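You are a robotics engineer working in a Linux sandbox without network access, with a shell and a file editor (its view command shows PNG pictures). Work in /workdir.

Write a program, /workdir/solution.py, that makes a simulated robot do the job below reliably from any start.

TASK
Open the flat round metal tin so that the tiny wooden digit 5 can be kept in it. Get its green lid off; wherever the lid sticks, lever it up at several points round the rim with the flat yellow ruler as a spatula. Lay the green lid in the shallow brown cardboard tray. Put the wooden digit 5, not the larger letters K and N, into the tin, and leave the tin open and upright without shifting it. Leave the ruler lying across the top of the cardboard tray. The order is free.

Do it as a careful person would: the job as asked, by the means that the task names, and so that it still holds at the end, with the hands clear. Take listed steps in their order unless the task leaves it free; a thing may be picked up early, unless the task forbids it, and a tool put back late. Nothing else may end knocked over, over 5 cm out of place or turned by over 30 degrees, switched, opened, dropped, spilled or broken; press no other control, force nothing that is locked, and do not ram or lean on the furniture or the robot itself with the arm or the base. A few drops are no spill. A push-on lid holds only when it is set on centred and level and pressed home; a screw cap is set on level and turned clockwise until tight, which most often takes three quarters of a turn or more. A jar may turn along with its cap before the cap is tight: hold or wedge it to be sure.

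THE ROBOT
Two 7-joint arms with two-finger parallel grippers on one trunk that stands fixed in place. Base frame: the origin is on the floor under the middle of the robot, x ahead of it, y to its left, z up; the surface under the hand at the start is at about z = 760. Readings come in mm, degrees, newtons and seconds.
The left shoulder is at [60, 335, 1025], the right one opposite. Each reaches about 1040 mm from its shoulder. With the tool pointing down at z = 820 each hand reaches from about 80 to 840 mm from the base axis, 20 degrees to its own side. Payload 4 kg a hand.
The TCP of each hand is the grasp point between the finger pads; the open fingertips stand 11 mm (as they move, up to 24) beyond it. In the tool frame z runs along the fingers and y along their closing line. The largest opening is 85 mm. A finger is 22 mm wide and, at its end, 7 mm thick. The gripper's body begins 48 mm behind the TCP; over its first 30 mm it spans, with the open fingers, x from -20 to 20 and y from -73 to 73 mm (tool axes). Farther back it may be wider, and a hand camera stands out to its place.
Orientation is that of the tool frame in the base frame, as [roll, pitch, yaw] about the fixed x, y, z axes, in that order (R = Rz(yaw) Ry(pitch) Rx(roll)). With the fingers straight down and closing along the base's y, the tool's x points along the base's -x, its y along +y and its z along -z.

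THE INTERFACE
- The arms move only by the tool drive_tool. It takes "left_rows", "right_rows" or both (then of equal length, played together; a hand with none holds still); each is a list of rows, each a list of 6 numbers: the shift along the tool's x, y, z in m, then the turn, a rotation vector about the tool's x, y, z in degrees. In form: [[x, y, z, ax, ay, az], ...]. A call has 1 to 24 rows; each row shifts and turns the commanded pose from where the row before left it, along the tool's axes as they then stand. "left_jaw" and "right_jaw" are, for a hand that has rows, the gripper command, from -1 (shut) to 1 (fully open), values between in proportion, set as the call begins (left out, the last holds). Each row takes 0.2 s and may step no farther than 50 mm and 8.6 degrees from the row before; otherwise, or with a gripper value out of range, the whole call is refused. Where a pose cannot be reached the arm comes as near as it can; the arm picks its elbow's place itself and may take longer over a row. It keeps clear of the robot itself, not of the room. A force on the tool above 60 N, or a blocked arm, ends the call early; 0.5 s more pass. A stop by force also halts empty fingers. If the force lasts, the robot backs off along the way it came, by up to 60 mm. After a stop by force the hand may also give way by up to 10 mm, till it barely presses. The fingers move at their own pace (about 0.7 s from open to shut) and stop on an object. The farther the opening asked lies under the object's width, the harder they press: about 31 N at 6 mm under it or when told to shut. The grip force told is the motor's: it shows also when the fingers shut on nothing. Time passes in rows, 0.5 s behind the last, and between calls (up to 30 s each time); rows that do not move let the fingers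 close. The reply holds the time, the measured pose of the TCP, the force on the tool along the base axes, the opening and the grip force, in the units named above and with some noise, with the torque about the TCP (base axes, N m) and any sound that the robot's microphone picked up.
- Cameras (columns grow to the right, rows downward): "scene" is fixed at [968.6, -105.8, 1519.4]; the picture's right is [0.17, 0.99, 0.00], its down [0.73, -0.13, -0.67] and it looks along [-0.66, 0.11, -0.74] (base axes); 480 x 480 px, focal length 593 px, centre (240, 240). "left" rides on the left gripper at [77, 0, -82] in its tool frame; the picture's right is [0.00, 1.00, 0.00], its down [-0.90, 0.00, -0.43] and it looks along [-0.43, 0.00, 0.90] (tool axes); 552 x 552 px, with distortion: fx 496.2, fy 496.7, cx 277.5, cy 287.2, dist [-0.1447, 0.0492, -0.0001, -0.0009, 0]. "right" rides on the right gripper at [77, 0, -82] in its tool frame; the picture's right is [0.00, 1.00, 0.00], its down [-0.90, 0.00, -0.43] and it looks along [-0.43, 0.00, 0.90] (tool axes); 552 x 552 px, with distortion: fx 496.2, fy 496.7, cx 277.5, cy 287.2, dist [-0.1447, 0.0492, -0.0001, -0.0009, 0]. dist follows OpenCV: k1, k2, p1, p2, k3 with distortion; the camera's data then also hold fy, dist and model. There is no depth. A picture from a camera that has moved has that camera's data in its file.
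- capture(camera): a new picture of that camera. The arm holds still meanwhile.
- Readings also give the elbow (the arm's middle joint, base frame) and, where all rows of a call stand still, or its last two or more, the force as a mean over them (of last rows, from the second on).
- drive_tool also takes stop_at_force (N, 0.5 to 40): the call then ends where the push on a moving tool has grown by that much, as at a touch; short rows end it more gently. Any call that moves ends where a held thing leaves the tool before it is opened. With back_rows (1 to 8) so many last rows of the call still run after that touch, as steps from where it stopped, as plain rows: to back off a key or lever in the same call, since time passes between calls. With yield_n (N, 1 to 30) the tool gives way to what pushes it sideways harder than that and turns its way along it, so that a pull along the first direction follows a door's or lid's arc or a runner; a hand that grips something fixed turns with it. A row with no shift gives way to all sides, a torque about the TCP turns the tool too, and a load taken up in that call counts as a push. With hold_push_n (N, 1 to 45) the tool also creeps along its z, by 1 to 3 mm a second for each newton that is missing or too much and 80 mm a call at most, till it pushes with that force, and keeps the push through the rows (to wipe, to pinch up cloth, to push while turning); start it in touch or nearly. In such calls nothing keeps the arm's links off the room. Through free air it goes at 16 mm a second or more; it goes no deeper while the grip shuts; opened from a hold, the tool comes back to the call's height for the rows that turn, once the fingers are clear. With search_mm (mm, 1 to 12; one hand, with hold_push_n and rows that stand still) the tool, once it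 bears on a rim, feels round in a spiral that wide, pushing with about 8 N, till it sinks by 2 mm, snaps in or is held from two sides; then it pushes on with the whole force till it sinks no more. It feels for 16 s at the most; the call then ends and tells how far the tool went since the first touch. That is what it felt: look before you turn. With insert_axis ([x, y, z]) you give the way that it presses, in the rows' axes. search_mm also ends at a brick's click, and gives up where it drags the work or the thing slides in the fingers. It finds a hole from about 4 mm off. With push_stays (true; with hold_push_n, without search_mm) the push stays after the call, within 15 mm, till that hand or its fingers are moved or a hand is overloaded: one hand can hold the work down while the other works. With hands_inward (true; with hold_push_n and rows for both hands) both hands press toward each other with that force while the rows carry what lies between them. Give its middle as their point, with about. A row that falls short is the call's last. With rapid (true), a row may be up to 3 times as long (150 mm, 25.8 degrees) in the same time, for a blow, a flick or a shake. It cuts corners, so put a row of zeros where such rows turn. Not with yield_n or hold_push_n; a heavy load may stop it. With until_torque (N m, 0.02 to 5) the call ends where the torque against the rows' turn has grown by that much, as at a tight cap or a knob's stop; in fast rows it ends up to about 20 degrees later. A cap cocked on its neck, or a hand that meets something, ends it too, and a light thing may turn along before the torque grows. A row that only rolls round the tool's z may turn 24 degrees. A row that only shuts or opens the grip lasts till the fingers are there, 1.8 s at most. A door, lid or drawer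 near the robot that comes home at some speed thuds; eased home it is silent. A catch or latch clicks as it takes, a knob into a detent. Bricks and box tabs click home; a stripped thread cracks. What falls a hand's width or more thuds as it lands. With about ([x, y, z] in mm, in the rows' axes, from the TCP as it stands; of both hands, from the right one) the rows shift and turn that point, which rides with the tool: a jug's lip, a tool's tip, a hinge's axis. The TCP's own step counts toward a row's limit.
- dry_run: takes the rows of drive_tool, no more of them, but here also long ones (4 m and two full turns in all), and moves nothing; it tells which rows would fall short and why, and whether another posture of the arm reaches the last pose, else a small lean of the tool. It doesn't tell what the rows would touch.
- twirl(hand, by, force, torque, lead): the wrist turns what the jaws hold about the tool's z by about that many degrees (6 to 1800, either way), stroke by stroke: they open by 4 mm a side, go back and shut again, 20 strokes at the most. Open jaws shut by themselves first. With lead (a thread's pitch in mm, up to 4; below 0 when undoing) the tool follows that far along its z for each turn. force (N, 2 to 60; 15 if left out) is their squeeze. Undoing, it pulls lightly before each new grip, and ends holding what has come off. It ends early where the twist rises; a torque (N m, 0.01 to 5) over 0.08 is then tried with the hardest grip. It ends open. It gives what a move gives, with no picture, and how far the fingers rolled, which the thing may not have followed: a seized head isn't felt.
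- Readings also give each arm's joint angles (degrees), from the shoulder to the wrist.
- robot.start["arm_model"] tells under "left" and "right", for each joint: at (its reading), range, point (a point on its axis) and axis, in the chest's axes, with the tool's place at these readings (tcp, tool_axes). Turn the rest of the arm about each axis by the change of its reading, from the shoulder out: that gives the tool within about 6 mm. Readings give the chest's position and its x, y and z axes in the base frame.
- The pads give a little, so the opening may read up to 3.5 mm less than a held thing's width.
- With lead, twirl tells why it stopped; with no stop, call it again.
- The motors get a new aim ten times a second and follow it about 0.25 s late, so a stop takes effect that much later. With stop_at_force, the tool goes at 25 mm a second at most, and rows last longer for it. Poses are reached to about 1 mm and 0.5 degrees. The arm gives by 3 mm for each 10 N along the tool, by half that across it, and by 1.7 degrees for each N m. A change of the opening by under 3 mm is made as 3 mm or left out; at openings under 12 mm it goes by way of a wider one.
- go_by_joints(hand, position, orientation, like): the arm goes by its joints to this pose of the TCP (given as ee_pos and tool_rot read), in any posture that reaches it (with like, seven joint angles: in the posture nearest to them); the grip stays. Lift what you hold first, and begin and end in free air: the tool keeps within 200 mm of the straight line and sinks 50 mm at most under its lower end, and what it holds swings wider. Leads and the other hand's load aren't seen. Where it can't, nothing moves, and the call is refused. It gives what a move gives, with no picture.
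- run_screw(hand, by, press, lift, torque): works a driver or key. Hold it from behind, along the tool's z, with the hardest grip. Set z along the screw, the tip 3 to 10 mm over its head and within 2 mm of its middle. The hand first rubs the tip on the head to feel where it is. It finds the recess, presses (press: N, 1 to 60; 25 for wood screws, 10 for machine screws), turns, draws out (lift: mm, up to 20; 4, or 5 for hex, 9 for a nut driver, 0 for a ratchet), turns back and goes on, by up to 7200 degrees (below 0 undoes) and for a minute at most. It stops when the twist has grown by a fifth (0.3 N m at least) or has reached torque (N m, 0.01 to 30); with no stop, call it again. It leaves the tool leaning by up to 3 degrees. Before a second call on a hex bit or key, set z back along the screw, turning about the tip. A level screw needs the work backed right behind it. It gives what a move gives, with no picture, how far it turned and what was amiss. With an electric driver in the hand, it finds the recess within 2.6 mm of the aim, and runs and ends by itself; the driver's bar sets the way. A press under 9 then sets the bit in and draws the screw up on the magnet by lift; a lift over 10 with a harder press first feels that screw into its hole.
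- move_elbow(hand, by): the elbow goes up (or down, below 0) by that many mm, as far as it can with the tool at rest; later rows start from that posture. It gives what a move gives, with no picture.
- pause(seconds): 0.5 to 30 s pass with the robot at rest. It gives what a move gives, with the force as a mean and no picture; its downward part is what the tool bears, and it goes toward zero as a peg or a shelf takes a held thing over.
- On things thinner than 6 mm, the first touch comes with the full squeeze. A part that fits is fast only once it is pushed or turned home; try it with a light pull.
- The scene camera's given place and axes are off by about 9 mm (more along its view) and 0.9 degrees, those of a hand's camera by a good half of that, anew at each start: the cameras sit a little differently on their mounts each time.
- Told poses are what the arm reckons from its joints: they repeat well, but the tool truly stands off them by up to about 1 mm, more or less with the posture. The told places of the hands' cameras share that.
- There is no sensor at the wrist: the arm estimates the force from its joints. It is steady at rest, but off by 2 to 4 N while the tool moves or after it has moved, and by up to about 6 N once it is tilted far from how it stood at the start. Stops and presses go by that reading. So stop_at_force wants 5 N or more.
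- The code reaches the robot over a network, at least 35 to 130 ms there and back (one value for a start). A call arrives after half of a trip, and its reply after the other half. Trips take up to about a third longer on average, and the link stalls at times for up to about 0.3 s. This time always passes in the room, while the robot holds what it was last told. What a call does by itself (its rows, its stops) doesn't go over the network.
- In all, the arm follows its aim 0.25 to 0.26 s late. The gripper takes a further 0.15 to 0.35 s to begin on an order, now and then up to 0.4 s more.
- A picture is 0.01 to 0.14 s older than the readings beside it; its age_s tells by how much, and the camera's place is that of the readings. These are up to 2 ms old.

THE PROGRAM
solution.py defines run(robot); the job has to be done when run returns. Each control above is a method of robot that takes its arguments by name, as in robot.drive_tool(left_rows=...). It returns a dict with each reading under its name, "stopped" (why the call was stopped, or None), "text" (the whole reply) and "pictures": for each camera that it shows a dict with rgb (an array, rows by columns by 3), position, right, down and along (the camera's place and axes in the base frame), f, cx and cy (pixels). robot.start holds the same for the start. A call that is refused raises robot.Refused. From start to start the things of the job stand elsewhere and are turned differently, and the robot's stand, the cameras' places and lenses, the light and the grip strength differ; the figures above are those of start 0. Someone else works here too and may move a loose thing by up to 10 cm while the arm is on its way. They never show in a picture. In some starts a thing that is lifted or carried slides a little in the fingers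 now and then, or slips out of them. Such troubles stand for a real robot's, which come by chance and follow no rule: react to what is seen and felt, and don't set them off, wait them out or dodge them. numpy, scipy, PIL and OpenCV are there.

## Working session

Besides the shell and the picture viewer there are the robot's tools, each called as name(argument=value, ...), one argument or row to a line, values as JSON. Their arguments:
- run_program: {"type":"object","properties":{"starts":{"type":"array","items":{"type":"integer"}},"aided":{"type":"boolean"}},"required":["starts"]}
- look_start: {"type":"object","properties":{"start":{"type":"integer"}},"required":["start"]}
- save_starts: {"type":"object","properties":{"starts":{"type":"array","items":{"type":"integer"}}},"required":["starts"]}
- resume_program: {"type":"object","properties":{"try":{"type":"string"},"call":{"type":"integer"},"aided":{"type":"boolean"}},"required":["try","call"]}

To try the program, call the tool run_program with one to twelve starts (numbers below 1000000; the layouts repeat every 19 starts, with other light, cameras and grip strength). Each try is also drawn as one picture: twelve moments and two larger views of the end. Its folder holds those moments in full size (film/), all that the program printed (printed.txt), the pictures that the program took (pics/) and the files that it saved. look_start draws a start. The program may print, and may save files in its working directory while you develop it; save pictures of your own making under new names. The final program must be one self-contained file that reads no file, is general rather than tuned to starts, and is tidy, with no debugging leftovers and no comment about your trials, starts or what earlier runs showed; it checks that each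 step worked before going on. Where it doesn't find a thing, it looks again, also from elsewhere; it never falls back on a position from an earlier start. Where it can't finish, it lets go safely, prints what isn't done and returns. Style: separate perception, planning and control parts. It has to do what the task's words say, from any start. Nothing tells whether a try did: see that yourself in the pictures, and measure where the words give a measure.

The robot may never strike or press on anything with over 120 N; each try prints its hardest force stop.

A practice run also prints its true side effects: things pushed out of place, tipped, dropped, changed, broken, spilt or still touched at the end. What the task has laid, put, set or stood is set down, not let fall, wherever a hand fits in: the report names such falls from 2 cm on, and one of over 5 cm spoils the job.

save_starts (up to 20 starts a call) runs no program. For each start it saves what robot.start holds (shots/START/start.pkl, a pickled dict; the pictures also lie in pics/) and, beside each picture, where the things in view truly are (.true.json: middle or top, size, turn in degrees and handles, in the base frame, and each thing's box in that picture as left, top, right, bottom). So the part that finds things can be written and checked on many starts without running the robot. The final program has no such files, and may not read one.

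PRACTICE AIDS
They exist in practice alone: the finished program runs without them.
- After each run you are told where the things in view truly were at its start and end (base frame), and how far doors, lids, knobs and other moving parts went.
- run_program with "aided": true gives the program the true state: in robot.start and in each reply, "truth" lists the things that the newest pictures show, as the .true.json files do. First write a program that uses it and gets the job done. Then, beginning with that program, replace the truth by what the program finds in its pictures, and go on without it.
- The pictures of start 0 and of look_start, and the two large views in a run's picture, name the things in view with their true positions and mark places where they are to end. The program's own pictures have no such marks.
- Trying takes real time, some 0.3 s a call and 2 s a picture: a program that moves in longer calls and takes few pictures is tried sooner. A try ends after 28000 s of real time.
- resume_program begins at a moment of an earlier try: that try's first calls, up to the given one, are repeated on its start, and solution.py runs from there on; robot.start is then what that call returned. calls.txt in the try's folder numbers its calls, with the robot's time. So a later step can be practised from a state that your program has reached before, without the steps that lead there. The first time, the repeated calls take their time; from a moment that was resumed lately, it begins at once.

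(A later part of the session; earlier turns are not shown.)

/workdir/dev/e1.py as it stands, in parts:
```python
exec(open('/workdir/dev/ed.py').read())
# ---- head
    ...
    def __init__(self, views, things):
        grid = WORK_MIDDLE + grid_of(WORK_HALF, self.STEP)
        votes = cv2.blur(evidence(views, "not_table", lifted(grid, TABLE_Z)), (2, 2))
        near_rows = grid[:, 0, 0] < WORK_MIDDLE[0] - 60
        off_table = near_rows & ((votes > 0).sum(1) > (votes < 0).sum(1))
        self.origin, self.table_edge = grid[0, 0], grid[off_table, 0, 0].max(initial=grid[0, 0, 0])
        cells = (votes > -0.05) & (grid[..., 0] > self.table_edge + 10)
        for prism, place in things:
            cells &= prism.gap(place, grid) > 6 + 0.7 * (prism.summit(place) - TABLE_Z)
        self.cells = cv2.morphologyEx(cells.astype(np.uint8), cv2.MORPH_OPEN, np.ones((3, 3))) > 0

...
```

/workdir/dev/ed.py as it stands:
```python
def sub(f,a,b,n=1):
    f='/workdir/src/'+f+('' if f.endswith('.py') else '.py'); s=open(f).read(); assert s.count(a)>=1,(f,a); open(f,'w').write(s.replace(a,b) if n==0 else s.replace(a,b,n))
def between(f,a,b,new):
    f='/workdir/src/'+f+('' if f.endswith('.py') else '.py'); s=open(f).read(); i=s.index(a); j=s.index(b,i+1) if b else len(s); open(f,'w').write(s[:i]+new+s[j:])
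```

```bash
cd /workdir && cat src/c_plan.py src/d_ctrl.py
```

```text
# ======================================================================================
# Planning
# ======================================================================================
# A pose of a hand is the array [x, y, z, yaw, tilt]; the yaw counts whole turns of the wrist.
# Costs are about 0 for what is easy and IMPOSSIBLE or more for what cannot be done.

IMPOSSIBLE = 100.0
TRAVEL_Z = TABLE_Z + 125.0           # the TCP's height for moves with an empty hand
CARRY_LIFT = TRAY_HEIGHT + 10.0      # how far above the table the fingertips carry a thing
LEVER_OVERHANG = 45.0                # from the ruler's working end to the fingers
LEVER_LEAN = 8.0
SHAPES = {"tin": TIN, "lid": WHOLE_LID, "ruler": RULER, "digit": DIGIT}
GRIP_SLACK = {"lid": 14.0, "ruler": 7.0, "digit": 7.0}     # how much wider than a thing the fingers come down


def pose(xy, z, yaw, tilt=0.0):
    return np.array([xy[0], xy[1], z, yaw, tilt], float)


def raised(goal, by):
    return pose(goal, goal[2] + by, *goal[3:])


@dataclass
class Scene:
    """What is known of the table: where each thing was last, and which must be looked for again."""
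    tin: Place = None
    lid: Place = None
    tray: Place = None
    ruler: Place = None
    digit: Place = None
    clutter: Clutter = None
    unsure: set = field(default_factory=set)
    mishaps: list = field(default_factory=list)      # the poses of the hand at which a step has failed

    def mishaps_at(self, goal):
        return sum(distance(goal, other) < 20 and abs(nearest_turn(goal[3] - other[3], 0.0)) < 12
                   for other in self.mishaps)

    def things(self, but=None):
        known = [(prism, getattr(self, name)) for name, prism in SHAPES.items() if name != but]
        return [(TRAY_WALL, self.tray), (TRAY_BOTTOM, self.tray)] + [thing for thing in known if thing[1]]

    def room(self, points, z, but):
        """How far each of some points is from the things that reach above a height."""
        gaps = [prism.gap(place, points) for prism, place in self.things(but) if prism.summit(place) > z + 1]
        return np.min([np.full(points.shape[:-1], math.inf), *gaps], 0)

    def rested(self, name, place):
        """A thing's measured place, made exactly level if it lies on a surface of known height."""
        floor = TABLE_Z + TRAY_FLOOR * (TRAY.gap(self.tray, place.xy) < 0)
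        if name == "digit":
            return replace(place, z=floor)
        levels = {"lid": ((floor, 7.0), (LID_SEAT_Z, 4.5)), "ruler": ((TABLE_Z, 8.0), (TABLE_Z + TRAY_HEIGHT, 8.0))}
        for level, tolerance in levels[name]:
            if np.abs(SHAPES[name].heights(place) - level).max() < tolerance:
                return Place(place.xy, place.yaw, level)
        return place

    @property
    def lid_in_tray(self):
        return self.lid.lies_on(TABLE_Z + TRAY_FLOOR)

    @property
    def ruler_across_tray(self):
        """The ruler lies level on both long walls, near the tray's middle and more or less square to it."""
        along, across = np.abs(self.tray.to_local(self.ruler.xy))
        skew = abs(nearest_turn(self.ruler.yaw - self.tray.yaw - 90.0, 0.0, 180.0))
        return self.ruler.lies_on(TABLE_Z + TRAY_HEIGHT) and along < 48 and across < 28 and skew < 20


@dataclass(frozen=True)
class Grip:
    """A way to hold a thing, in the thing's own axes."""
    name: str
    side: str
    spot: np.ndarray         # midway between the fingers
    turn: float              # the hand's yaw
    width: float
    depth: float = 0.0       # how far the fingertips reach below the thing's underside

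    def contacts(self, place):
        return place.to_space(self.spot + np.outer([-0.5, 0.5], self.width * heading(self.turn + 90)))

    def span(self, place):
        """The opening at which the fingers meet the thing."""
        first, second = self.contacts(place)
        return distance(first, second) + SHAPES[self.name].top * abs(first[2] - second[2]) / self.width

    def tips(self, place):
        contacts = self.contacts(place)
        return lifted(contacts[:, :2].mean(0), max(contacts[:, 2].min() - self.depth, TABLE_Z))

    def on(self, place, near_yaw=None):
        """The pose of the hand for a place of the thing."""
        tips = self.tips(place)
        yaw = nearest_turn(place.yaw + self.turn, easy_yaw(self.side, tips[:2]) if near_yaw is None else near_yaw)
        tilt = np.clip(-heading(self.turn) @ [place.slope, place.roll], -25.0, 25.0)
        tcp = tips - tool_axes(yaw, tilt)[:, 2] * fingertip(self.span(place))
        return pose(tcp, tcp[2], yaw, tilt)

    def under(self, hand_pose):
        """The place on the table under the thing, for a pose of the hand."""
        yaw = hand_pose[3] - self.turn
        return Place(Place(hand_pose[:2], yaw).to_base(-self.spot), yaw)

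    @property
    def carry_z(self):
        return TABLE_Z + CARRY_LIFT + fingertip(self.width)


def easy_yaw(side, xy):
    """The yaw in the middle of the wrist's range."""
    return bearing(xy - SHOULDERS[side]) + 180.0 * SIGNS[side]


def reach_at(z):
    """How far from its shoulder a hand that points down can work at a height."""
    return math.sqrt(712.0 ** 2 - (z - 715.0) ** 2)


def strain(side, goal):
    """The cost to an arm of working at a pose."""
    out, twist = distance(goal, SHOULDERS[side]), abs(goal[3] - easy_yaw(side, goal[:2]))
    return (IMPOSSIBLE * (not 250 < out < reach_at(TRAVEL_Z - 30) or twist > 155)
            + max(out - 640, 300 - out, 0) / 40 + max(twist - 110, 0) / 30 + twist / 1000)


def in_reach(side, goal):
    """A pose, drawn toward the shoulder as far as the arm needs."""
    arm = goal[:2] - SHOULDERS[side]
    return pose(SHOULDERS[side] + arm * min(1.0, reach_at(goal[2]) / np.linalg.norm(arm)), *goal[2:])


def nearer_side(xy):
    return min(SHOULDERS, key=lambda side: distance(xy, SHOULDERS[side]))


def parking(side):
    return pose([450.0, SIGNS[side] * 480.0], TABLE_Z + 220.0, SIGNS[side] * 130.0)


def survey_poses(side):
    """Views of one half of the table: its outer part, its middle and its near edge."""
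    sign = SIGNS[side]
    return [pose([600.0, sign * 380.0], TABLE_Z + 290.0, sign * 180.0, 12.0),
            pose([500.0, sign * 180.0], TABLE_Z + 290.0, 0.0, 10.0),
            pose([460.0, sign * 180.0], TABLE_Z + 270.0, 0.0, 30.0)]


def calibration_poses(side, xy):
    """Near and far views of a point, with the wrist at three quarter turns."""
    sign, poses = SIGNS[side], []
    for yaw, height, ahead, aside in ((0, 190, 20, 50), (0, 85, 15, 0), (90, 190, -50, -60),
                                      (90, 90, 30, 0), (180, 170, 60, 40), (180, 85, -5, -10)):
        spot = Place(xy, sign * yaw).to_base([ahead, aside])
        poses.append(in_reach(side, pose(spot, TABLE_Z + height, sign * yaw)))
    return poses


def viewpoint(side, xy, height, swing=0.0, slope=0.4):
    """A pose from which the hand's camera sees a point well clear of the fingers."""
    yaw = easy_yaw(side, xy) + swing
    return in_reach(side, pose(xy + heading(yaw) * (77.0 - slope * (height + 82.0)), TABLE_Z + height, yaw))


def lookouts(side, last_seen):
    """Where to look for a thing, as (side, pose): round its last place, then all over the table."""
    if last_seen:
        for swing in (-45.0, 45.0, 120.0, -120.0):
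            yield side, viewpoint(side, last_seen.xy, 210.0, swing)
    for y, x in ((350, 380), (170, 400), (170, 560), (-30, 560), (-30, 360), (-250, 380), (-250, 560)):
        xy = np.array([x, y], float)
        for swing in (0.0, 80.0):
            yield nearer_side(xy), viewpoint(nearer_side(xy), xy, 200.0, swing)


def cheapest(options, what):
    """The choice of the cheapest of some (cost, choice) pairs, unless none can be done."""
    cost, choice = min(options, key=lambda option: option[0], default=(math.inf, None))
    if cost >= IMPOSSIBLE:
        raise Stuck(f"there is no room {what}")
    return choice


def grip_cost(scene, grip, place, near_yaw=None):
    """The cost of bringing the fingers down round a thing at a place."""
    goal, tips = grip.on(place, near_yaw), grip.tips(place)
    across = grip.span(place) / 2 + np.linspace(0, GRIP_SLACK[grip.name] / 2 + 10, 5)
    prints = Place(tips[:2], goal[3]).to_base([[x, y] for x in (-11, -4, 4, 11) for y in (*across, *-across)])
    room = scene.room(prints, tips[2], grip.name).min()
    cost = strain(grip.side, goal) + IMPOSSIBLE * (room < 1) + max(10 - room, 0) / 2 + 1.5 * scene.mishaps_at(goal)
    if tips[2] < TABLE_Z + 7:
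        off_table = np.mean(prints[:, 0] < scene.clutter.table_edge)
        cost += 30 * scene.clutter.covers(prints).mean() + 4 * off_table + IMPOSSIBLE * (off_table > 0.8)
    return cost


def footprint(name, margin):
    """Points on and round a thing, in its own axes."""
    half = np.abs(SHAPES[name].points).max(0) + margin
    points = np.stack(np.meshgrid(*(np.linspace(-h, h, int(h / 6) + 3) for h in half)), -1).reshape(-1, 2)
    return points[SHAPES[name].gap(Place(np.zeros(2)), points) < margin + 2]


def plan_lift(scene, grip, start):
    """The first few mm of lifting; a ruler that has got under the lid's edge is drawn out first."""
    place = getattr(scene, grip.name)
    if grip.name == "ruler" and place.lies_on(TABLE_Z) and WHOLE_LID.gap(scene.lid, place.to_base(RULER.points)).min() < 3:
        half = np.array([RULER_LENGTH, RULER_WIDTH]) / 2
        away = heading(bearing(place.to_base(np.clip(place.to_local(scene.lid.xy), -half, half)) - scene.lid.xy))
        return [raised(start, 3.0), pose(start[:2] + 10.0 * away, start[2] + 3.0, *start[3:])]
    return [raised(start, 7.0)]


def plan_carry(scene, grip, start, goal):
    """A way for a held thing that passes over little else, and where on it to turn: (cost, poses)."""
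    body, options = footprint(grip.name, 10.0), []
    length, swing = distance(start, goal), goal[3] - start[3]
    sideways = heading(bearing(goal[:2] - start[:2]) + 90)
    for aside, (first_turn, last_turn) in itertools.product((0.0, 0.2, -0.2, 0.4, -0.4), ((0, 0), (0, 1), (1, 1))):
        corner = (start[:2] + goal[:2]) / 2 + aside * length * sideways
        turns = [(start, first_turn), (corner, first_turn), (corner, last_turn), (goal, last_turn), (goal, 1)]
        path = [in_reach(grip.side, pose(xy, goal[2], start[3] + share * swing, goal[4])) for xy, share in turns]
        steps = np.concatenate([np.linspace(a, b, 2 + int(np.linalg.norm(b - a) / 10))[1:]
                                for a, b in zip([start] + path, path)])
        places = [grip.under(step) for step in steps]
        swept = np.array([place.to_base(body) for place in places])
        over_things = (scene.room(swept, TABLE_Z, grip.name) < 0).any(1).sum()
        over_clutter = scene.clutter.covers(swept).any(1).sum()
        off_table = sum(place.xy[0] < scene.clutter.table_edge + 25 for place in places)
        to_arm = min(np.linalg.norm(swept - base, axis=-1).min() for base in SHOULDERS.values())
        cost = (over_things / 5 + over_clutter * (2.0 if grip.name == "ruler" else 0.2) + off_table + len(steps) / 40
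                + max(100 - to_arm, 0) / 4 + max(strain(grip.side, step) for step in path) / 2)
        options.append((cost, path))
    return min(options, key=lambda option: option[0])


def plan_put_down(scene, grip, hand_pose):
    """A bare place on the table for the held thing, near to where it is."""
    body, options = footprint(grip.name, 0.0), []
    for shift, swing in itertools.product(grid_of((175, 175), 25.0).reshape(-1, 2), (0, 25, -25, 60, -60)):
        goal = pose(hand_pose[:2] + shift, 0.0, hand_pose[3] + swing)
        place = grip.under(goal)
        points = place.to_base(body)
        room, to_edge = scene.room(points, TABLE_Z, grip.name).min(), place.xy[0] - scene.clutter.table_edge
        if room > 5 and to_edge > 35:
            cost = (np.linalg.norm(shift) / 25 + abs(swing) / 12 + max(32 - room, 0) / 4 + strain(grip.side, goal)
                    + 200 * scene.clutter.covers(points).mean() + 20 * np.mean(points[:, 0] < scene.clutter.table_edge))
            options.append((cost, place))
    options = sorted(options, key=lambda option: option[0])[:20]
    return cheapest([(cost + grip_cost(scene, grip, place, hand_pose[3]), place) for cost, place in options],
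                    f"to put the {grip.name} down")


def plan_lever_points(scene):
    """Three directions round the tin, as far apart as the ruler's tail has room to swing."""
    def free(yaw):
        body = Place(scene.tin.xy + heading(yaw) * (48.0 + RULER_LENGTH / 2), yaw).to_base(footprint("ruler", 10.0))
        hand = pose(scene.tin.xy + heading(yaw) * (48.0 + LEVER_OVERHANG), 0.0, yaw)
        return (TRAY.gap(scene.tray, body).min() > 5 and not scene.clutter.covers(body).any()
                and strain("left", hand) < IMPOSSIBLE and scene.mishaps_at(hand) < 2)

    arcs = [list(arc) for ok, arc in itertools.groupby(range(85, 250, 5), free) if ok]
    arc = cheapest([(IMPOSSIBLE if len(arc) < 9 else -len(arc), arc) for arc in arcs], "to lever at the lid")
    return list(np.linspace(arc[0], arc[-1], 3))


def lever_start(scene, grip, direction):
    """The pose above the first lever point, with the ruler's tail a little raised."""
    overhang = RULER_LENGTH / 2 - abs(grip.spot[0])
    return pose(scene.tin.xy + heading(direction) * (46.0 + overhang), grip.carry_z, direction, -3.0)


def plan_lever_grip(scene, directions):
    """At which end to take the ruler, and the lever points in the order that suits it."""
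    options = []
    for end, overhang in itertools.product((1, -1), (LEVER_OVERHANG, 38.0, 55.0)):
        spot = np.array([end * (RULER_LENGTH / 2 - overhang), 0.0])
        grip = Grip("ruler", "left", spot, 90.0 + 90.0 * end, RULER_WIDTH)
        taking = grip_cost(scene, grip, scene.ruler) + abs(overhang - LEVER_OVERHANG) / 5
        for points in (directions, directions[::-1]):
            carrying, _ = plan_carry(scene, grip, grip.on(scene.ruler), lever_start(scene, grip, points[0]))
            options.append((taking + min(carrying, IMPOSSIBLE / 2), (grip, points)))
    return cheapest(options, "to take the ruler by an end")


def lever_pose(lid, direction, held, radius, height, lean=LEVER_LEAN):
    """The pose that puts the top of the held ruler's tip at a radius from the lid's middle and a
    height above the table, with the ruler's tail raised by an angle."""
    tip, tilt = held.to_space([-RULER_LENGTH / 2, 0.0], RULER_HEIGHT), held.slope - lean
    target = lifted(lid.xy + heading(direction) * radius, TABLE_Z + height)
    tcp = target - tool_axes(direction, tilt) @ tool_axes(0.0).T @ tip
    return pose(tcp, tcp[2], direction, tilt)


def plan_lid_transfer(scene):
    """How to take the lid, and its place in the tray with the fingers along the tray's length."""
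    rest_xy = min(scene.tray.to_base([[-25.0, 0.0], [25.0, 0.0]]), key=lambda xy: distance(xy, scene.lid.xy))
    options = []
    for side, turn_ in itertools.product(SHOULDERS, range(0, 360, 10)):
        grip = Grip("lid", side, np.zeros(2), turn_, 2 * LID_RADIUS, depth=-1.0)
        yaw = grip.on(scene.lid)[3]
        rest_yaw = nearest_turn(scene.tray.yaw + 90, yaw, 180.0)
        askew = np.ptp(grip.contacts(scene.lid)[:, 2])
        cost = (grip_cost(scene, grip, scene.lid) + strain(side, pose(rest_xy, 0.0, rest_yaw))
                + abs(rest_yaw - yaw) / 60 + askew + (side == "left"))
        options.append((cost, (grip, Place(rest_xy, rest_yaw - turn_, TABLE_Z + TRAY_FLOOR))))
    return cheapest(options, "to take the lid")


def plan_digit_grip(scene):
    """How to take the digit: across its width and about its middle, if there is room for that."""
    options = []
    for side, flip, (turn_, width), shift in itertools.product(SHOULDERS, (0, 180), DIGIT_WIDTHS, (0, 4, -4, 7, -7)):
        grip = Grip("digit", side, shift * heading(turn_), turn_ + flip, width)
        at_tin = pose(scene.tin.xy, 0.0, grip.on(scene.digit)[3])
        cost = (grip_cost(scene, grip, scene.digit) + strain(side, at_tin)
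                + (width - DIGIT_WIDTH) / 2 + 2 * (turn_ % 90 != 0) + abs(shift) / 2)
        options.append((cost, grip))
    return cheapest(options, "to take the digit")


def ruler_grips(scene):
    """The ways to take the ruler, with their costs: near its middle, and as deep as it can be had."""
    options = []
    for side, along, turn_, depth in itertools.product(SHOULDERS, range(-120, 121, 30), (0.0, 180.0), (6.0, 1.5)):
        grip = Grip("ruler", side, np.array([along, 0.0]), turn_, RULER_WIDTH)
        grip = replace(grip, depth=min(depth, grip.tips(scene.ruler)[2] - TABLE_Z))
        options.append((grip_cost(scene, grip, scene.ruler) + abs(along) / 30 - grip.depth / 3 + 2, grip))
    return [option for option in options if option[0] < IMPOSSIBLE]


def plan_ruler_transfer(scene):
    """How to take the ruler, and its place: squarely across the tray's middle, clear of tin and digit."""
    rests = []
    for skew, shift, slide in itertools.product((0, 15, -15), (0, 20, -20, 40, -40), (0, 20, -20)):
        rest = Place(scene.tray.to_base([shift, slide]), scene.tray.yaw + 90 + skew, TABLE_Z + TRAY_HEIGHT)
        in_way = sum(max(42 - RULER.gap(rest, place.xy), 0) for place in (scene.tin, scene.digit) if place)
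        rests.append((abs(skew) / 5 + (abs(shift) + abs(slide)) / 20 + in_way, rest))
    options = []
    for (taking, grip), (cost, rest), flip in itertools.product(
            sorted(ruler_grips(scene), key=lambda option: option[0])[:40],
            sorted(rests, key=lambda option: option[0])[:10], (0, 180)):
        rest, yaw = replace(rest, yaw=rest.yaw + flip), grip.on(scene.ruler)[3]
        goal = grip.on(rest, yaw)
        options.append((taking + cost + strain(grip.side, goal) + abs(goal[3] - yaw) / 90, grip, rest, goal))
    finalists = {}
    for cost, grip, rest, goal in sorted(options, key=lambda option: option[0]):
        manner = grip.side, round((goal[3] - grip.on(scene.ruler)[3]) / 180)
        if manner not in finalists:
            carrying, _ = plan_carry(scene, grip, grip.on(scene.ruler), goal)
            finalists[manner] = cost + min(carrying, IMPOSSIBLE) / 2, (grip, rest)
    return cheapest(finalists.values(), "to take the ruler to the tray")


# ======================================================================================
# Control
# ======================================================================================

# A pace is the most that one row may shift and turn.
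FREE_PACE, CARRY_PACE, CLOSE_PACE = (45.0, 7.5), (18.0, 4.0), (5.0, 2.0)
FINE_PACE, TOUCH_PACE = (1.5, 1.0), (1.0, 1.0)
STILL = [0.0] * 6
PARKED_JOINTS = [-15.0, 20.0, 0.0, 97.0, 0.0, 63.0, 75.0]


class Hand:
    """One arm with its gripper and camera."""

    def __init__(self, robot, side):
        self.robot, self.side = robot, side
        self.held_width = None
        self.astray = False          # the arm has fallen short of a pose
        self._read(robot.start)
        self.camera = Camera(robot.start["pictures"][side], self.pose[:3], self.tool)

    def _read(self, reply):
        tcp = np.array(reply[f"{self.side}_ee_pos"], float)
        self.tool = Rotation.from_euler("xyz", reply[f"{self.side}_tool_rot"], degrees=True).as_matrix()
        wound_to = easy_yaw(self.side, tcp[:2]) - SIGNS[self.side] * reply[f"{self.side}_joint angles"][-1]
        yaw = nearest_turn(bearing(self.tool[:, 1]) - 90.0, wound_to)
        self.pose = np.array([*tcp, yaw, math.degrees(math.asin(np.clip(self.tool[2, 0], -1, 1)))])
        self.opening = reply[f"{self.side}_width"]
        self.squeeze = reply[f"{self.side}_grasp_force"]

    def _order(self, control, **arguments):
        """Use one of the robot's controls; why the robot stopped early, or None."""
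        try:
            reply = control(**arguments)
        except self.robot.Refused as refusal:
            raise Trouble(f"a move was refused: {refusal}") from refusal
        self._read(reply)
        if self.held_width and (self.squeeze < 4 or self.opening < self.held_width - 3):
            self.held_width = None
            raise Slip("the load has left the fingers")
        return reply["stopped"]

    def _drive(self, rows, **options):
        return self._order(self.robot.drive_tool, **{f"{self.side}_rows": rows}, **options)

    def _follow(self, goals, pace, **options):
        """Go through poses in straight lines; why the robot stopped on the way, or None."""
        poses = [self.pose]
        for goal in goals:
            change = goal - poses[-1]
            count = math.ceil(max(np.linalg.norm(change[:3]) / pace[0], np.linalg.norm(change[3:]) / pace[1]))
            poses.extend(np.linspace(poses[-1], goal, count + 1)[1:])
        poses.append(poses[-1])
        tools = [self.tool] + [tool_axes(*step[3:]) for step in poses[1:]]
        rows = [[*((b - a)[:3] @ before / 1000).tolist(),
                 *Rotation.from_matrix(before.T @ after).as_rotvec(degrees=True).tolist()]
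                for a, b, before, after in zip(poses, poses[1:], tools, tools[1:])]
        for first in range(0, len(rows), 24):
            stopped = self._drive(rows[first:first + 24], **options)
            if stopped:
                return stopped
        return None

    def move(self, *goals, pace=FREE_PACE, **options):
        stopped = self._follow(goals, pace, **options)
        miss = self.pose - goals[-1]
        if stopped:
            raise Trouble(f"the {self.side} hand was stopped: {stopped}")
        if np.linalg.norm(miss[:3]) > 12 or np.linalg.norm(miss[3:]) > 4:
            self.astray = True
            raise Trouble(f"the {self.side} hand could not reach a pose")

    def settle(self, goal, pace=CLOSE_PACE, **options):
        """Move, then take out what the arm has missed."""
        self.move(goal, pace=pace, **options)
        for _ in range(2):
            if np.abs(self.pose - goal).max() < 0.7:
                break
            self.move(goal, pace=pace)

    def at_height(self, z):
        return pose(self.pose, z, *self.pose[3:])

    def travel(self, goal):
        """Take the empty hand to a pose, passing over all that stands on the table."""
        z = max(TRAVEL_Z, min(goal[2], self.pose[2]))
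        way = [self.at_height(max(z, self.pose[2])), pose(goal, max(z, goal[2]), *goal[3:])]
        self.move(*[in_reach(self.side, step) for step in way], goal)

    def straighten(self):
        """Park the empty hand with the arm in its usual posture, wherever its joints have got to."""
        goal = parking(self.side)
        self._follow([in_reach(self.side, self.at_height(max(self.pose[2], goal[2])))], FREE_PACE)
        if self.pose[2] < goal[2] - 50:
            raise Trouble(f"the {self.side} hand could not be lifted")
        orientation = Rotation.from_matrix(tool_axes(*goal[3:])).as_euler("xyz", degrees=True)
        self._order(self.robot.go_by_joints, hand=self.side, position=goal[:3].tolist(),
                    orientation=orientation.tolist(), like=PARKED_JOINTS)
        self.astray = False

    def feel_down(self, level, under):
        """Sink to a height, then slowly up to some way under it, until something is touched; whether
        something was."""
        near = self.pose[2] < level + 7.0
        return bool((not near and self._follow([self.at_height(level + 5.0)], CLOSE_PACE, stop_at_force=6.0))
                    or self._follow([self.at_height(level - under)], TOUCH_PACE, stop_at_force=5.0))

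    def set_opening(self, opening):
        self.held_width = None
        self._drive([STILL] * 3, **{f"{self.side}_jaw": min(2 * opening / FULL_OPENING - 1, 1.0)})

    def shut_on(self, least, most, under):
        """Shut the fingers to less than a thing's width, and check that they hold something that wide."""
        self.set_opening(least - under)
        if self.squeeze < 6 or not least - 2 < self.opening < most + 3:
            raise Trouble("the fingers did not shut on the thing")
        self.held_width = self.opening

    def look(self):
        picture = self.robot.capture(camera=self.side)["pictures"][self.side]
        return View(picture, self.camera, self.pose[:3], self.opening)
```

```bash
cd /workdir && cat src/e_job.py src/z_dev.py dev/build.py
```

```text
# ======================================================================================
# The job
# ======================================================================================

PATIENCE = 20        # the number of setbacks that one step may have; being stuck counts as seven
FINDERS = {"tin": lambda views: find_open_tin(views[:1]), "tray": find_tray, "lid": find_loose_lid,
           "ruler": find_loose_ruler, "digit": lambda views: find_digit(views[:1])}
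TRACKERS = {"lid": track_lid, "ruler": track_ruler, "digit": track_digit}


class Job:
    """The steps of the job. Each looks, acts and checks, and raises Trouble if it must be tried again."""

    def __init__(self, robot):
        self.hands = {side: Hand(robot, side) for side in SHOULDERS}
        self.hand = self.hands["left"]       # the one at work; the other keeps out of the way
        self.scene = Scene()
        self.grip = None                     # the grip on the thing that was last taken, until it is left
        self.levered = []                    # the directions at which the lid has been levered up
        self.lid_sticks = False

    # ---- running the steps

    def run(self):
        found = self.attempt(self.survey)
        if found:
            self.attempt(self.loosen_lid)
        opened = found and self.attempt(self.open_tin)
        results = {"laying the lid in the tray": opened,
                   "laying the ruler across the tray": found and self.attempt(self.lay_ruler),
                   "putting the digit 5 into the tin": opened and self.attempt(self.store_digit),
                   "taking the hands clear": self.attempt(self.park)}
        undone = [name for name, done in results.items() if not done]
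        print("Not done: " + "; ".join(undone) + "." if undone else "The job is done.")

    def attempt(self, step):
        """Try a step until it works, with the hand emptied safely after each failure; whether it did."""
        setbacks = 0
        while setbacks < PATIENCE:
            try:
                step()
                return True
            except Exception as trouble:
                #DEV
                if not isinstance(trouble, Trouble): print(traceback.format_exc())
                #END
                print(f"Trouble: {trouble}")
                setbacks += 1 if type(trouble) in (Trouble, Slip) else 7
                if not isinstance(trouble, Slip):
                    self.scene.mishaps.append(self.hand.pose)
                self.let_go()
        return False

    def let_go(self):
        """Set down what the hand holds, at a bare place if possible, and lift the hand clear."""
        hand = self.hand
        for action, needed in ((self.put_aside, lambda: hand.held_width), (self.put_down, lambda: hand.held_width),
                               (self.withdraw, lambda: True), (hand.straighten, lambda: hand.astray)):
            try:
                if needed():
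                    action()
            except Trouble as trouble:
                print(f"Trouble in letting go: {trouble}")

    def park(self):
        self.hand.travel(parking(self.hand.side))

    def use(self, side):
        if side != self.hand.side:
            self.park()
            self.hand = self.hands[side]
        return self.hand

    # ---- looking

    def look_from(self, side, goal):
        hand = self.use(side)
        hand.travel(goal)
        if hand.opening < FULL_OPENING - 6:
            hand.set_opening(FULL_OPENING)
        return hand.look()

    def side_for(self, xy):
        """The hand to look at a point with: the one at work, unless it is too far off."""
        return self.hand.side if distance(xy, SHOULDERS[self.hand.side]) < 620 else nearer_side(xy)

    def look_for(self, name, find, last_seen=None):
        """Look for a thing from one place after another until it is found."""
        views = []
        for side, goal in lookouts(last_seen and self.side_for(last_seen.xy), last_seen):
            views = [self.look_from(side, goal)] + views[:2]
            place = find(views)
            if place:
                return place
        raise Stuck(f"the {name} is nowhere to be seen")

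    def locate(self, *names):
        """Look again for those of some things that may have moved."""
        scene = self.scene
        for name in names:
            if name in scene.unsure:
                place = self.look_for(name, FINDERS[name], getattr(scene, name))
                setattr(scene, name, scene.rested(name, place) if name in TRACKERS else place)
                scene.unsure.discard(name)

    def survey(self):
        """Find the things, and use the closed tin to calibrate both cameras."""
        scene, views = self.scene, []
        for hand in self.hands.values():
            hand.straighten()
        for side in ("left", "right"):
            own = [self.look_from(side, goal) for goal in survey_poses(side)]
            self.hand.camera.table_tint = learn_table_tint(own)
            views += own
        wide = list(views)
        lid = find_lid(views) or self.look_for("lid", find_lid)
        for side in ("right", "left"):
            hand, own = self.use(side), []
            for goal in calibration_poses(side, lid.xy):
                hand.move(goal)
                own.append(hand.look())
            lid = calibrate(own, lid)
            if lid is None:
                raise Trouble("the views of the lid do not agree")
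            views += own
        scene.lid, scene.tin = lid, Place(lid.xy)
        scene.tray = find_tray(views) or self.look_for("tray", find_tray)
        scene.ruler = find_ruler(views) or self.look_for("ruler", find_ruler)
        scene.digit = find_digit(wide) or find_digit(views[len(wide):])
        scene.unsure = set() if scene.digit else {"digit"}
        scene.clutter = Clutter(views, scene.things())

    # ---- taking things and putting them down

    def close_in(self, grip):
        """Come down over a thing in stages, checking at each that it is still there; the pose to grip it."""
        hand, name, place = self.use(grip.side), grip.name, getattr(self.scene, grip.name)
        self.scene.unsure.add(name)
        goal = grip.on(place)
        hand.travel(in_reach(grip.side, pose(goal, max(TRAVEL_Z - 20.0, goal[2] + 70.0), goal[3])))
        hand.set_opening(grip.span(place) + GRIP_SLACK[name])
        for last_stage in (False, True):
            if last_stage:
                over = grip.depth + SHAPES[name].top + np.ptp(grip.contacts(place)[:, 2]) + 10.0
                hand.move(raised(goal, over + 25.0))
                hand.move(raised(goal, over), pace=CLOSE_PACE, stop_at_force=10.0)
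            place = TRACKERS[name](hand.look(), place)
            if place is None:
                raise Trouble(f"the {name} is not where it was")
            goal = grip.on(place, goal[3])
        setattr(self.scene, name, place)
        return goal

    def take(self, grip):
        """Grip a thing and lift it a little; a thin one with the fingertips pressed on what it lies on."""
        goal = self.close_in(grip)
        hand, place = self.hand, getattr(self.scene, grip.name)
        span = grip.span(place)
        hand.settle(raised(goal, 6.0 + max(grip.depth, 0.0) + 5.0 * (grip.name == "lid")))
        if grip.depth == 0 or grip.tips(place)[2] < TABLE_Z + 0.5:
            growth = fingertip(span) - fingertip(hand.opening)
            if not hand.feel_down(goal[2] - growth, 7.0) or hand.pose[2] > goal[2] + 2.0:
                raise Trouble(f"the fingertips did not come down beside the {grip.name}")
            hand.move(raised(hand.pose, growth - 1.0))
        else:
            hand.move(goal, pace=(2.5, 1.0), stop_at_force=8.0)
        hand.shut_on(DIGIT_WIDTH if grip.name == "digit" else span - 0.3 * (grip.width - span), span,
                     4.0 if grip.name == "digit" else 6.5)
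        self.grip = grip
        hand.move(*plan_lift(self.scene, grip, hand.pose), pace=(2.0, 1.0))

    def carry(self, goal):
        """Take the held thing to above a pose, low over the table."""
        hand, z = self.hand, self.grip.carry_z
        hand.move(pose(hand.pose, z, hand.pose[3], goal[4]), pace=(7.0, 2.0))
        hand.move(*plan_carry(self.scene, self.grip, hand.pose, pose(goal, z, *goal[3:]))[1], pace=CARRY_PACE)

    def put_aside(self, tilt=0.0):
        """Lay the held thing on a bare place nearby, given the hand's tilt at which it is level."""
        goal = self.grip.on(plan_put_down(self.scene, self.grip, self.hand.pose), self.hand.pose[3])
        self.carry(pose(goal, *goal[2:4], tilt))
        self.put_down()

    def put_down(self):
        hand = self.hand
        hand.feel_down(TABLE_Z + fingertip(hand.held_width), 2.0)
        hand.set_opening(hand.opening + 6.0)

    def withdraw(self):
        """Note where the load was left, and lift the empty hand."""
        hand = self.hand
        if self.grip:
            setattr(self.scene, self.grip.name, self.grip.under(hand.pose))
            self.grip = None
        if hand.squeeze > 4:
            hand.set_opening(hand.opening + 4.0)
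        if hand.pose[2] < TRAVEL_Z - 50:
            hand.move(raised(hand.pose, 12.0), pace=(3.0, 1.0))
            hand.move(hand.at_height(TRAVEL_Z - 40), pace=CARRY_PACE)

    # ---- the lid

    def free_ruler(self):
        """See to it that the ruler lies flat on the table, leaning on nothing."""
        self.locate("tray", "ruler")
        if not self.scene.ruler.lies_on(TABLE_Z):
            self.take(cheapest(ruler_grips(self.scene), "to take the ruler"))
            self.put_aside()
            self.withdraw()
            self.locate("ruler")

    def loosen_lid(self):
        scene = self.scene
        self.free_ruler()
        self.locate("lid")
        if scene.lid.lies_on(LID_SEAT_Z) and len(self.levered) < 3:
            scene.tin = Place(scene.lid.xy)
            self.lever_lid()

    def open_tin(self):
        if self.lid_sticks:
            self.loosen_lid()
        self.free_ruler()
        self.locate("lid")
        if not self.scene.lid_in_tray:
            self.move_lid()

    def lever_lid(self):
        """Take the ruler by an end, lever the lid up at three points, and lay the ruler down again."""
        scene, points = self.scene, plan_lever_points(self.scene)
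        fresh = [point for point in points if all(abs(point - done) > 12 for done in self.levered)]
        grip, directions = plan_lever_grip(scene, fresh or points)
        self.take(grip)
        self.carry(lever_start(scene, grip, directions[0]))
        hand = self.hand
        held = self.sight_lever(Place(np.array([abs(grip.spot[0]), 0.0]), 0.0, -fingertip(RULER_WIDTH)))
        for direction in directions:
            arc = np.linspace(hand.pose[3], direction, 8)
            hand.move(*[lever_pose(scene.lid, step, held, 48.0, 13.0) for step in arc], pace=(8.0, 4.0))
            hand.settle(lever_pose(scene.lid, direction, held, 40.0, 6.5))
            held = self.sight_lever(held)
            self.prise(direction, held)
            self.levered.append(direction)
        self.put_aside(held.slope)
        self.withdraw()
        scene.unsure.discard("ruler")

    def sight_lever(self, held):
        """See that the lid is still there, and how the ruler now lies in the hand."""
        view = self.hand.look()
        lid, held = track_lid(view, self.scene.lid), track_held_ruler(view, held)
        if lid is None or distance(lid.xy, self.scene.tin.xy) > 5:
            self.scene.unsure.add("lid")
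            raise Trouble("the lid is not where it was")
        if held is None:
            raise Trouble("the ruler is not as it should be in the fingers")
        if abs(held.slope) > 6:
            raise Slip("the ruler has slid in the fingers")
        self.scene.lid = lid
        return held

    def prise(self, direction, held):
        """Slip the ruler's tip under the lid's edge, lift that edge, let it down and draw the tip out."""
        hand, lid = self.hand, self.scene.lid
        under = lever_pose(lid, direction, held, TIN_RADIUS + 1.4, 6.5)
        hand.move(lever_pose(lid, direction, held, 37.0, 6.5), under, pace=FINE_PACE, stop_at_force=10.0)
        if np.dot(hand.pose[:2] - under[:2], heading(direction)) > 1.8:
            hand.move(lever_pose(lid, direction, held, 44.0, 6.5), pace=FINE_PACE)
            raise Trouble("the ruler's tip did not get under the lid's edge")
        hand.move(lever_pose(lid, direction, held, TIN_RADIUS + 1.4, 13.5, LEVER_LEAN - 3.0), pace=FINE_PACE)
        #DEV
        hand.look()
        #END
        hand.move(under, lever_pose(lid, direction, held, 44.0, 6.5), pace=(2.0, 1.0))

    def move_lid(self):
        """Lift the lid, see that the tin stays behind, and lay the lid in the tray."""
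        scene = self.scene
        grip, rest = plan_lid_transfer(scene)
        self.take(grip)
        hand = self.hand
        if distance(scene.lid.xy, scene.tin.xy) < 10:
            seat = hand.pose
            self.carry(pose(seat[:2] + 48.0 * heading(seat[3]), 0.0, seat[3]))
            tin = find_open_tin([hand.look()], scene.tin)
            if tin is None:
                self.carry(seat)
                self.put_down()
                self.levered, self.lid_sticks = [], True
                raise Trouble("the tin has come up with the lid")
            scene.tin, self.lid_sticks = tin, False
        else:
            scene.unsure.add("tin")
        goal = grip.on(rest, hand.pose[3])
        self.carry(goal)
        scene.unsure.add("tray")
        if not hand.feel_down(goal[2], 4.0) or hand.pose[2] > goal[2] + 10.0:
            raise Trouble("the lid did not come down on the tray's floor")
        hand.set_opening(hand.opening + 8.0)
        self.withdraw()
        self.locate("tray", "lid")
        if not scene.lid_in_tray:
            raise Trouble("the lid is not in the tray")

    # ---- the ruler's last place

    def lay_ruler(self):
        scene = self.scene
        self.locate("tray", "ruler")
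        if scene.ruler_across_tray:
            return
        grip, rest = plan_ruler_transfer(scene)
        self.take(grip)
        goal = grip.on(rest, self.hand.pose[3])
        self.carry(goal)
        scene.unsure.add("tray")
        if not self.hand.feel_down(goal[2], 7.0):
            raise Trouble("the ruler did not come down on the tray's walls")
        self.hand.set_opening(RULER_WIDTH + GRIP_SLACK["ruler"])
        self.withdraw()
        self.locate("tray", "ruler")
        if not scene.ruler_across_tray:
            raise Trouble("the ruler does not lie across the tray")

    # ---- the digit

    def store_digit(self):
        scene = self.scene
        self.locate("tin")
        if scene.digit and distance(scene.digit.xy, scene.tin.xy) < 60 and self.digit_is_stored():
            return
        self.locate("digit")
        grip = plan_digit_grip(scene)
        self.take(grip)
        hand = self.hand
        self.carry(pose(scene.tin.xy, 0.0, hand.pose[3]))
        tin = find_open_tin([hand.look()], scene.tin)
        if tin is None:
            scene.unsure.add("tin")
            raise Trouble("the tin is not where it was")
        scene.tin, floor = tin, TABLE_Z + TIN_FLOOR + fingertip(grip.width)
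        hand.settle(pose(tin.xy, floor + TIN_HEIGHT + 3.0, hand.pose[3]))
        hand.feel_down(floor, 1.5)
        if hand.pose[2] > floor + 8.0:
            raise Trouble("the fingers did not get down into the tin")
        hand.move(raised(hand.pose, 1.5), pace=FINE_PACE)      # so that the fingers do not drag the tin
        hand.set_opening(hand.opening + 3.6)
        self.withdraw()
        if not self.digit_is_stored():
            raise Trouble("the digit is not in the tin")

    def digit_is_stored(self):
        """Look into the tin, from several sides if need be."""
        tin, side = self.scene.tin, self.side_for(self.scene.tin.xy)
        for swing in (0.0, 70.0, -70.0):
            view = self.look_from(side, viewpoint(side, tin.xy, 90.0, swing, slope=0.15))
            seen = find_open_tin([view], tin)
            if seen and digit_in_tin(view, seen):
                return True
        return False


def run(robot):
    Job(robot).run()


# ---------------- development tracing (not part of the final program)
import pickle, traceback, sys, time
np.set_printoptions(precision=1, suppress=True, linewidth=200)
_LOG = []; _LOOKS = []; _TRUTH = {}
_print = print
def _say(*a): _LOG.append(' '.join(str(x) for x in a))
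def print(*a): _say('!!', *a); _print(*a)
def _fmt(x):
    if isinstance(x, Place): return f"P({x.xy[0]:.1f},{x.xy[1]:.1f},yaw {x.yaw:.1f},z {x.z:.1f}" + (f",sl {x.slope:.1f},ro {x.roll:.1f})" if x.slope or x.roll else ")")
    if isinstance(x, Grip): return f"G({x.side[0]},{x.spot},turn {x.turn:.0f},w {x.width},d {x.depth:.1f})"
    if isinstance(x, (tuple, list)): return '(' + ','.join(_fmt(i) for i in x) + ')'
    return str(x)
def _tr(n):
    t = _TRUTH.get(n)
    return t and f"{n}={t['centre'][:2]},{t.get('yaw')},t{t.get('tilt')},z{t.get('foot_top_z')}"
def _wrap(name, truth=None):
    f = globals()[name]
    def g(*a, **k):
        t0 = time.process_time(); r = f(*a, **k); dt = time.process_time() - t0; _say('   ', name, _fmt(r), f'[{dt:.1f}s]' if dt > 1 else '', getattr(g, 'info', ''), truth and _tr(truth) or ''); return r
    globals()[name] = g
for _n, _t in dict(find_lid='tin lid', find_loose_lid='tin lid', track_lid='tin lid', calibrate=None, find_open_tin='needle tin', find_tray='box lid', find_ruler='ruler', find_loose_ruler='ruler', track_ruler='ruler',
                   track_held_ruler='ruler', find_digit='wooden digit five', track_digit='wooden digit five', digit_in_tin='wooden digit five', plan_lever_points=None, plan_lever_grip=None,
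                   plan_lid_transfer=None, plan_digit_grip=None, plan_ruler_transfer=None, plan_put_down=None).items(): _wrap(_n, _t)
FINDERS.update(tray=find_tray, lid=find_loose_lid, ruler=find_loose_ruler); TRACKERS.update(lid=track_lid, ruler=track_ruler, digit=track_digit)
class _Spy:
    def __init__(s, r): s.r = r; s.start = r.start; s.Refused = r.Refused; s.n = 0; s.pics = 0
    def drive_tool(s, **k):
        s.n += 1; rep = s.r.drive_tool(**k); h = 'left' if 'left_rows' in k else 'right'; s.t = rep['t']
        ex = [l[:150] for l in rep['text'].split('\n') if not l.startswith(('t:', 'left_', 'right_', 'chest', 'truth', 'left joints', 'right joints', 'stopped in'))]
        fr = sys._getframe(); names = []
        while fr:
            if isinstance(fr.f_locals.get('self'), Job): names.append(fr.f_code.co_name)
            fr = fr.f_back
        _say(f"{s.n:3d} t={rep['t']:.0f} {names[0]} {h[0]} n={len(k[h + '_rows'])} p={rep[h + '_ee_pos']} yaw={rep[h + '_tool_rot'][2]} F={rep[h + '_ft_force']} w={rep[h + '_width']} g={rep[h + '_grasp_force']} j={[round(j) for j in rep[h + '_joint angles']]}", (rep['stopped'] or '')[:70], ex or '')
        return rep
    def go_by_joints(s, **k):
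        s.n += 1; rep = s.r.go_by_joints(**k); h = k['hand']; s.t = rep['t']
        _say(f"{s.n:3d} t={rep['t']:.0f} joints {h[0]} p={rep[h + '_ee_pos']} rot={rep[h + '_tool_rot']} j={[round(j) for j in rep[h + '_joint angles']]}", rep['stopped'] or ''); return rep
    def capture(s, **k):
        s.n += 1; rep = s.r.capture(**k); s.last = rep['pictures'][k['camera']]
        for t in rep.get('truth') or []:
            if 'centre' in t: _TRUTH[t['name']] = t
        return rep
_look = Hand.look
def _look2(self):
    v = _look(self); _LOOKS.append(dict(n=self.robot.n, side=self.side, pic=self.robot.last, tcp=v.tcp, opening=v.opening, truth=dict(_TRUTH)))
    _say(f"{self.robot.n:3d} look #{len(_LOOKS) - 1}", *( [_tr('tin lid'), _tr('needle tin'), _tr('ruler')] if sys._getframe(1).f_code.co_name == 'prise' else [])); return v
Hand.look = _look2
def run(robot):
    spy = _Spy(robot); job = Job(spy)
    try: job.run()
    except Exception: print(traceback.format_exc())
    _print('t', round(spy.t), 'calls', spy.n, 'pics', len(_LOOKS))
    open('log.txt', 'w').write('\n'.join(_LOG) + '\n')
    pickle.dump(dict(looks=_LOOKS, cams={s: vars(h.camera) for s, h in job.hands.items()}), open('looks.pkl', 'wb'))
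import re,sys
s=''.join(open(f'/workdir/src/{n}.py').read() for n in('a_head','b_perc','c_plan','d_ctrl','e_job'))
if 'final' in sys.argv: s=re.sub(r'(?ms)^ *#DEV\n.*?^ *#END\n','',s)
else: s+=open('/workdir/src/z_dev.py').read()
for a in sys.argv[1:]:
    if a.endswith('.py'): s+=open(a).read()
compile(s,'solution.py','exec'); open('/workdir/solution.py','w').write(s); print('built',len(s.split('\n')),'lines')
```

```bash
cd /workdir && cat > dev/e17.py <<'EOF'
exec(open('/workdir/dev/ed.py').read())
sub('b_perc', "self.table_edge + 10)", "self.table_edge + 20)")
EOF
python3 dev/e17.py && python3 dev/build.py && cp -r src src_v3
```

```text
built 1541 lines
```

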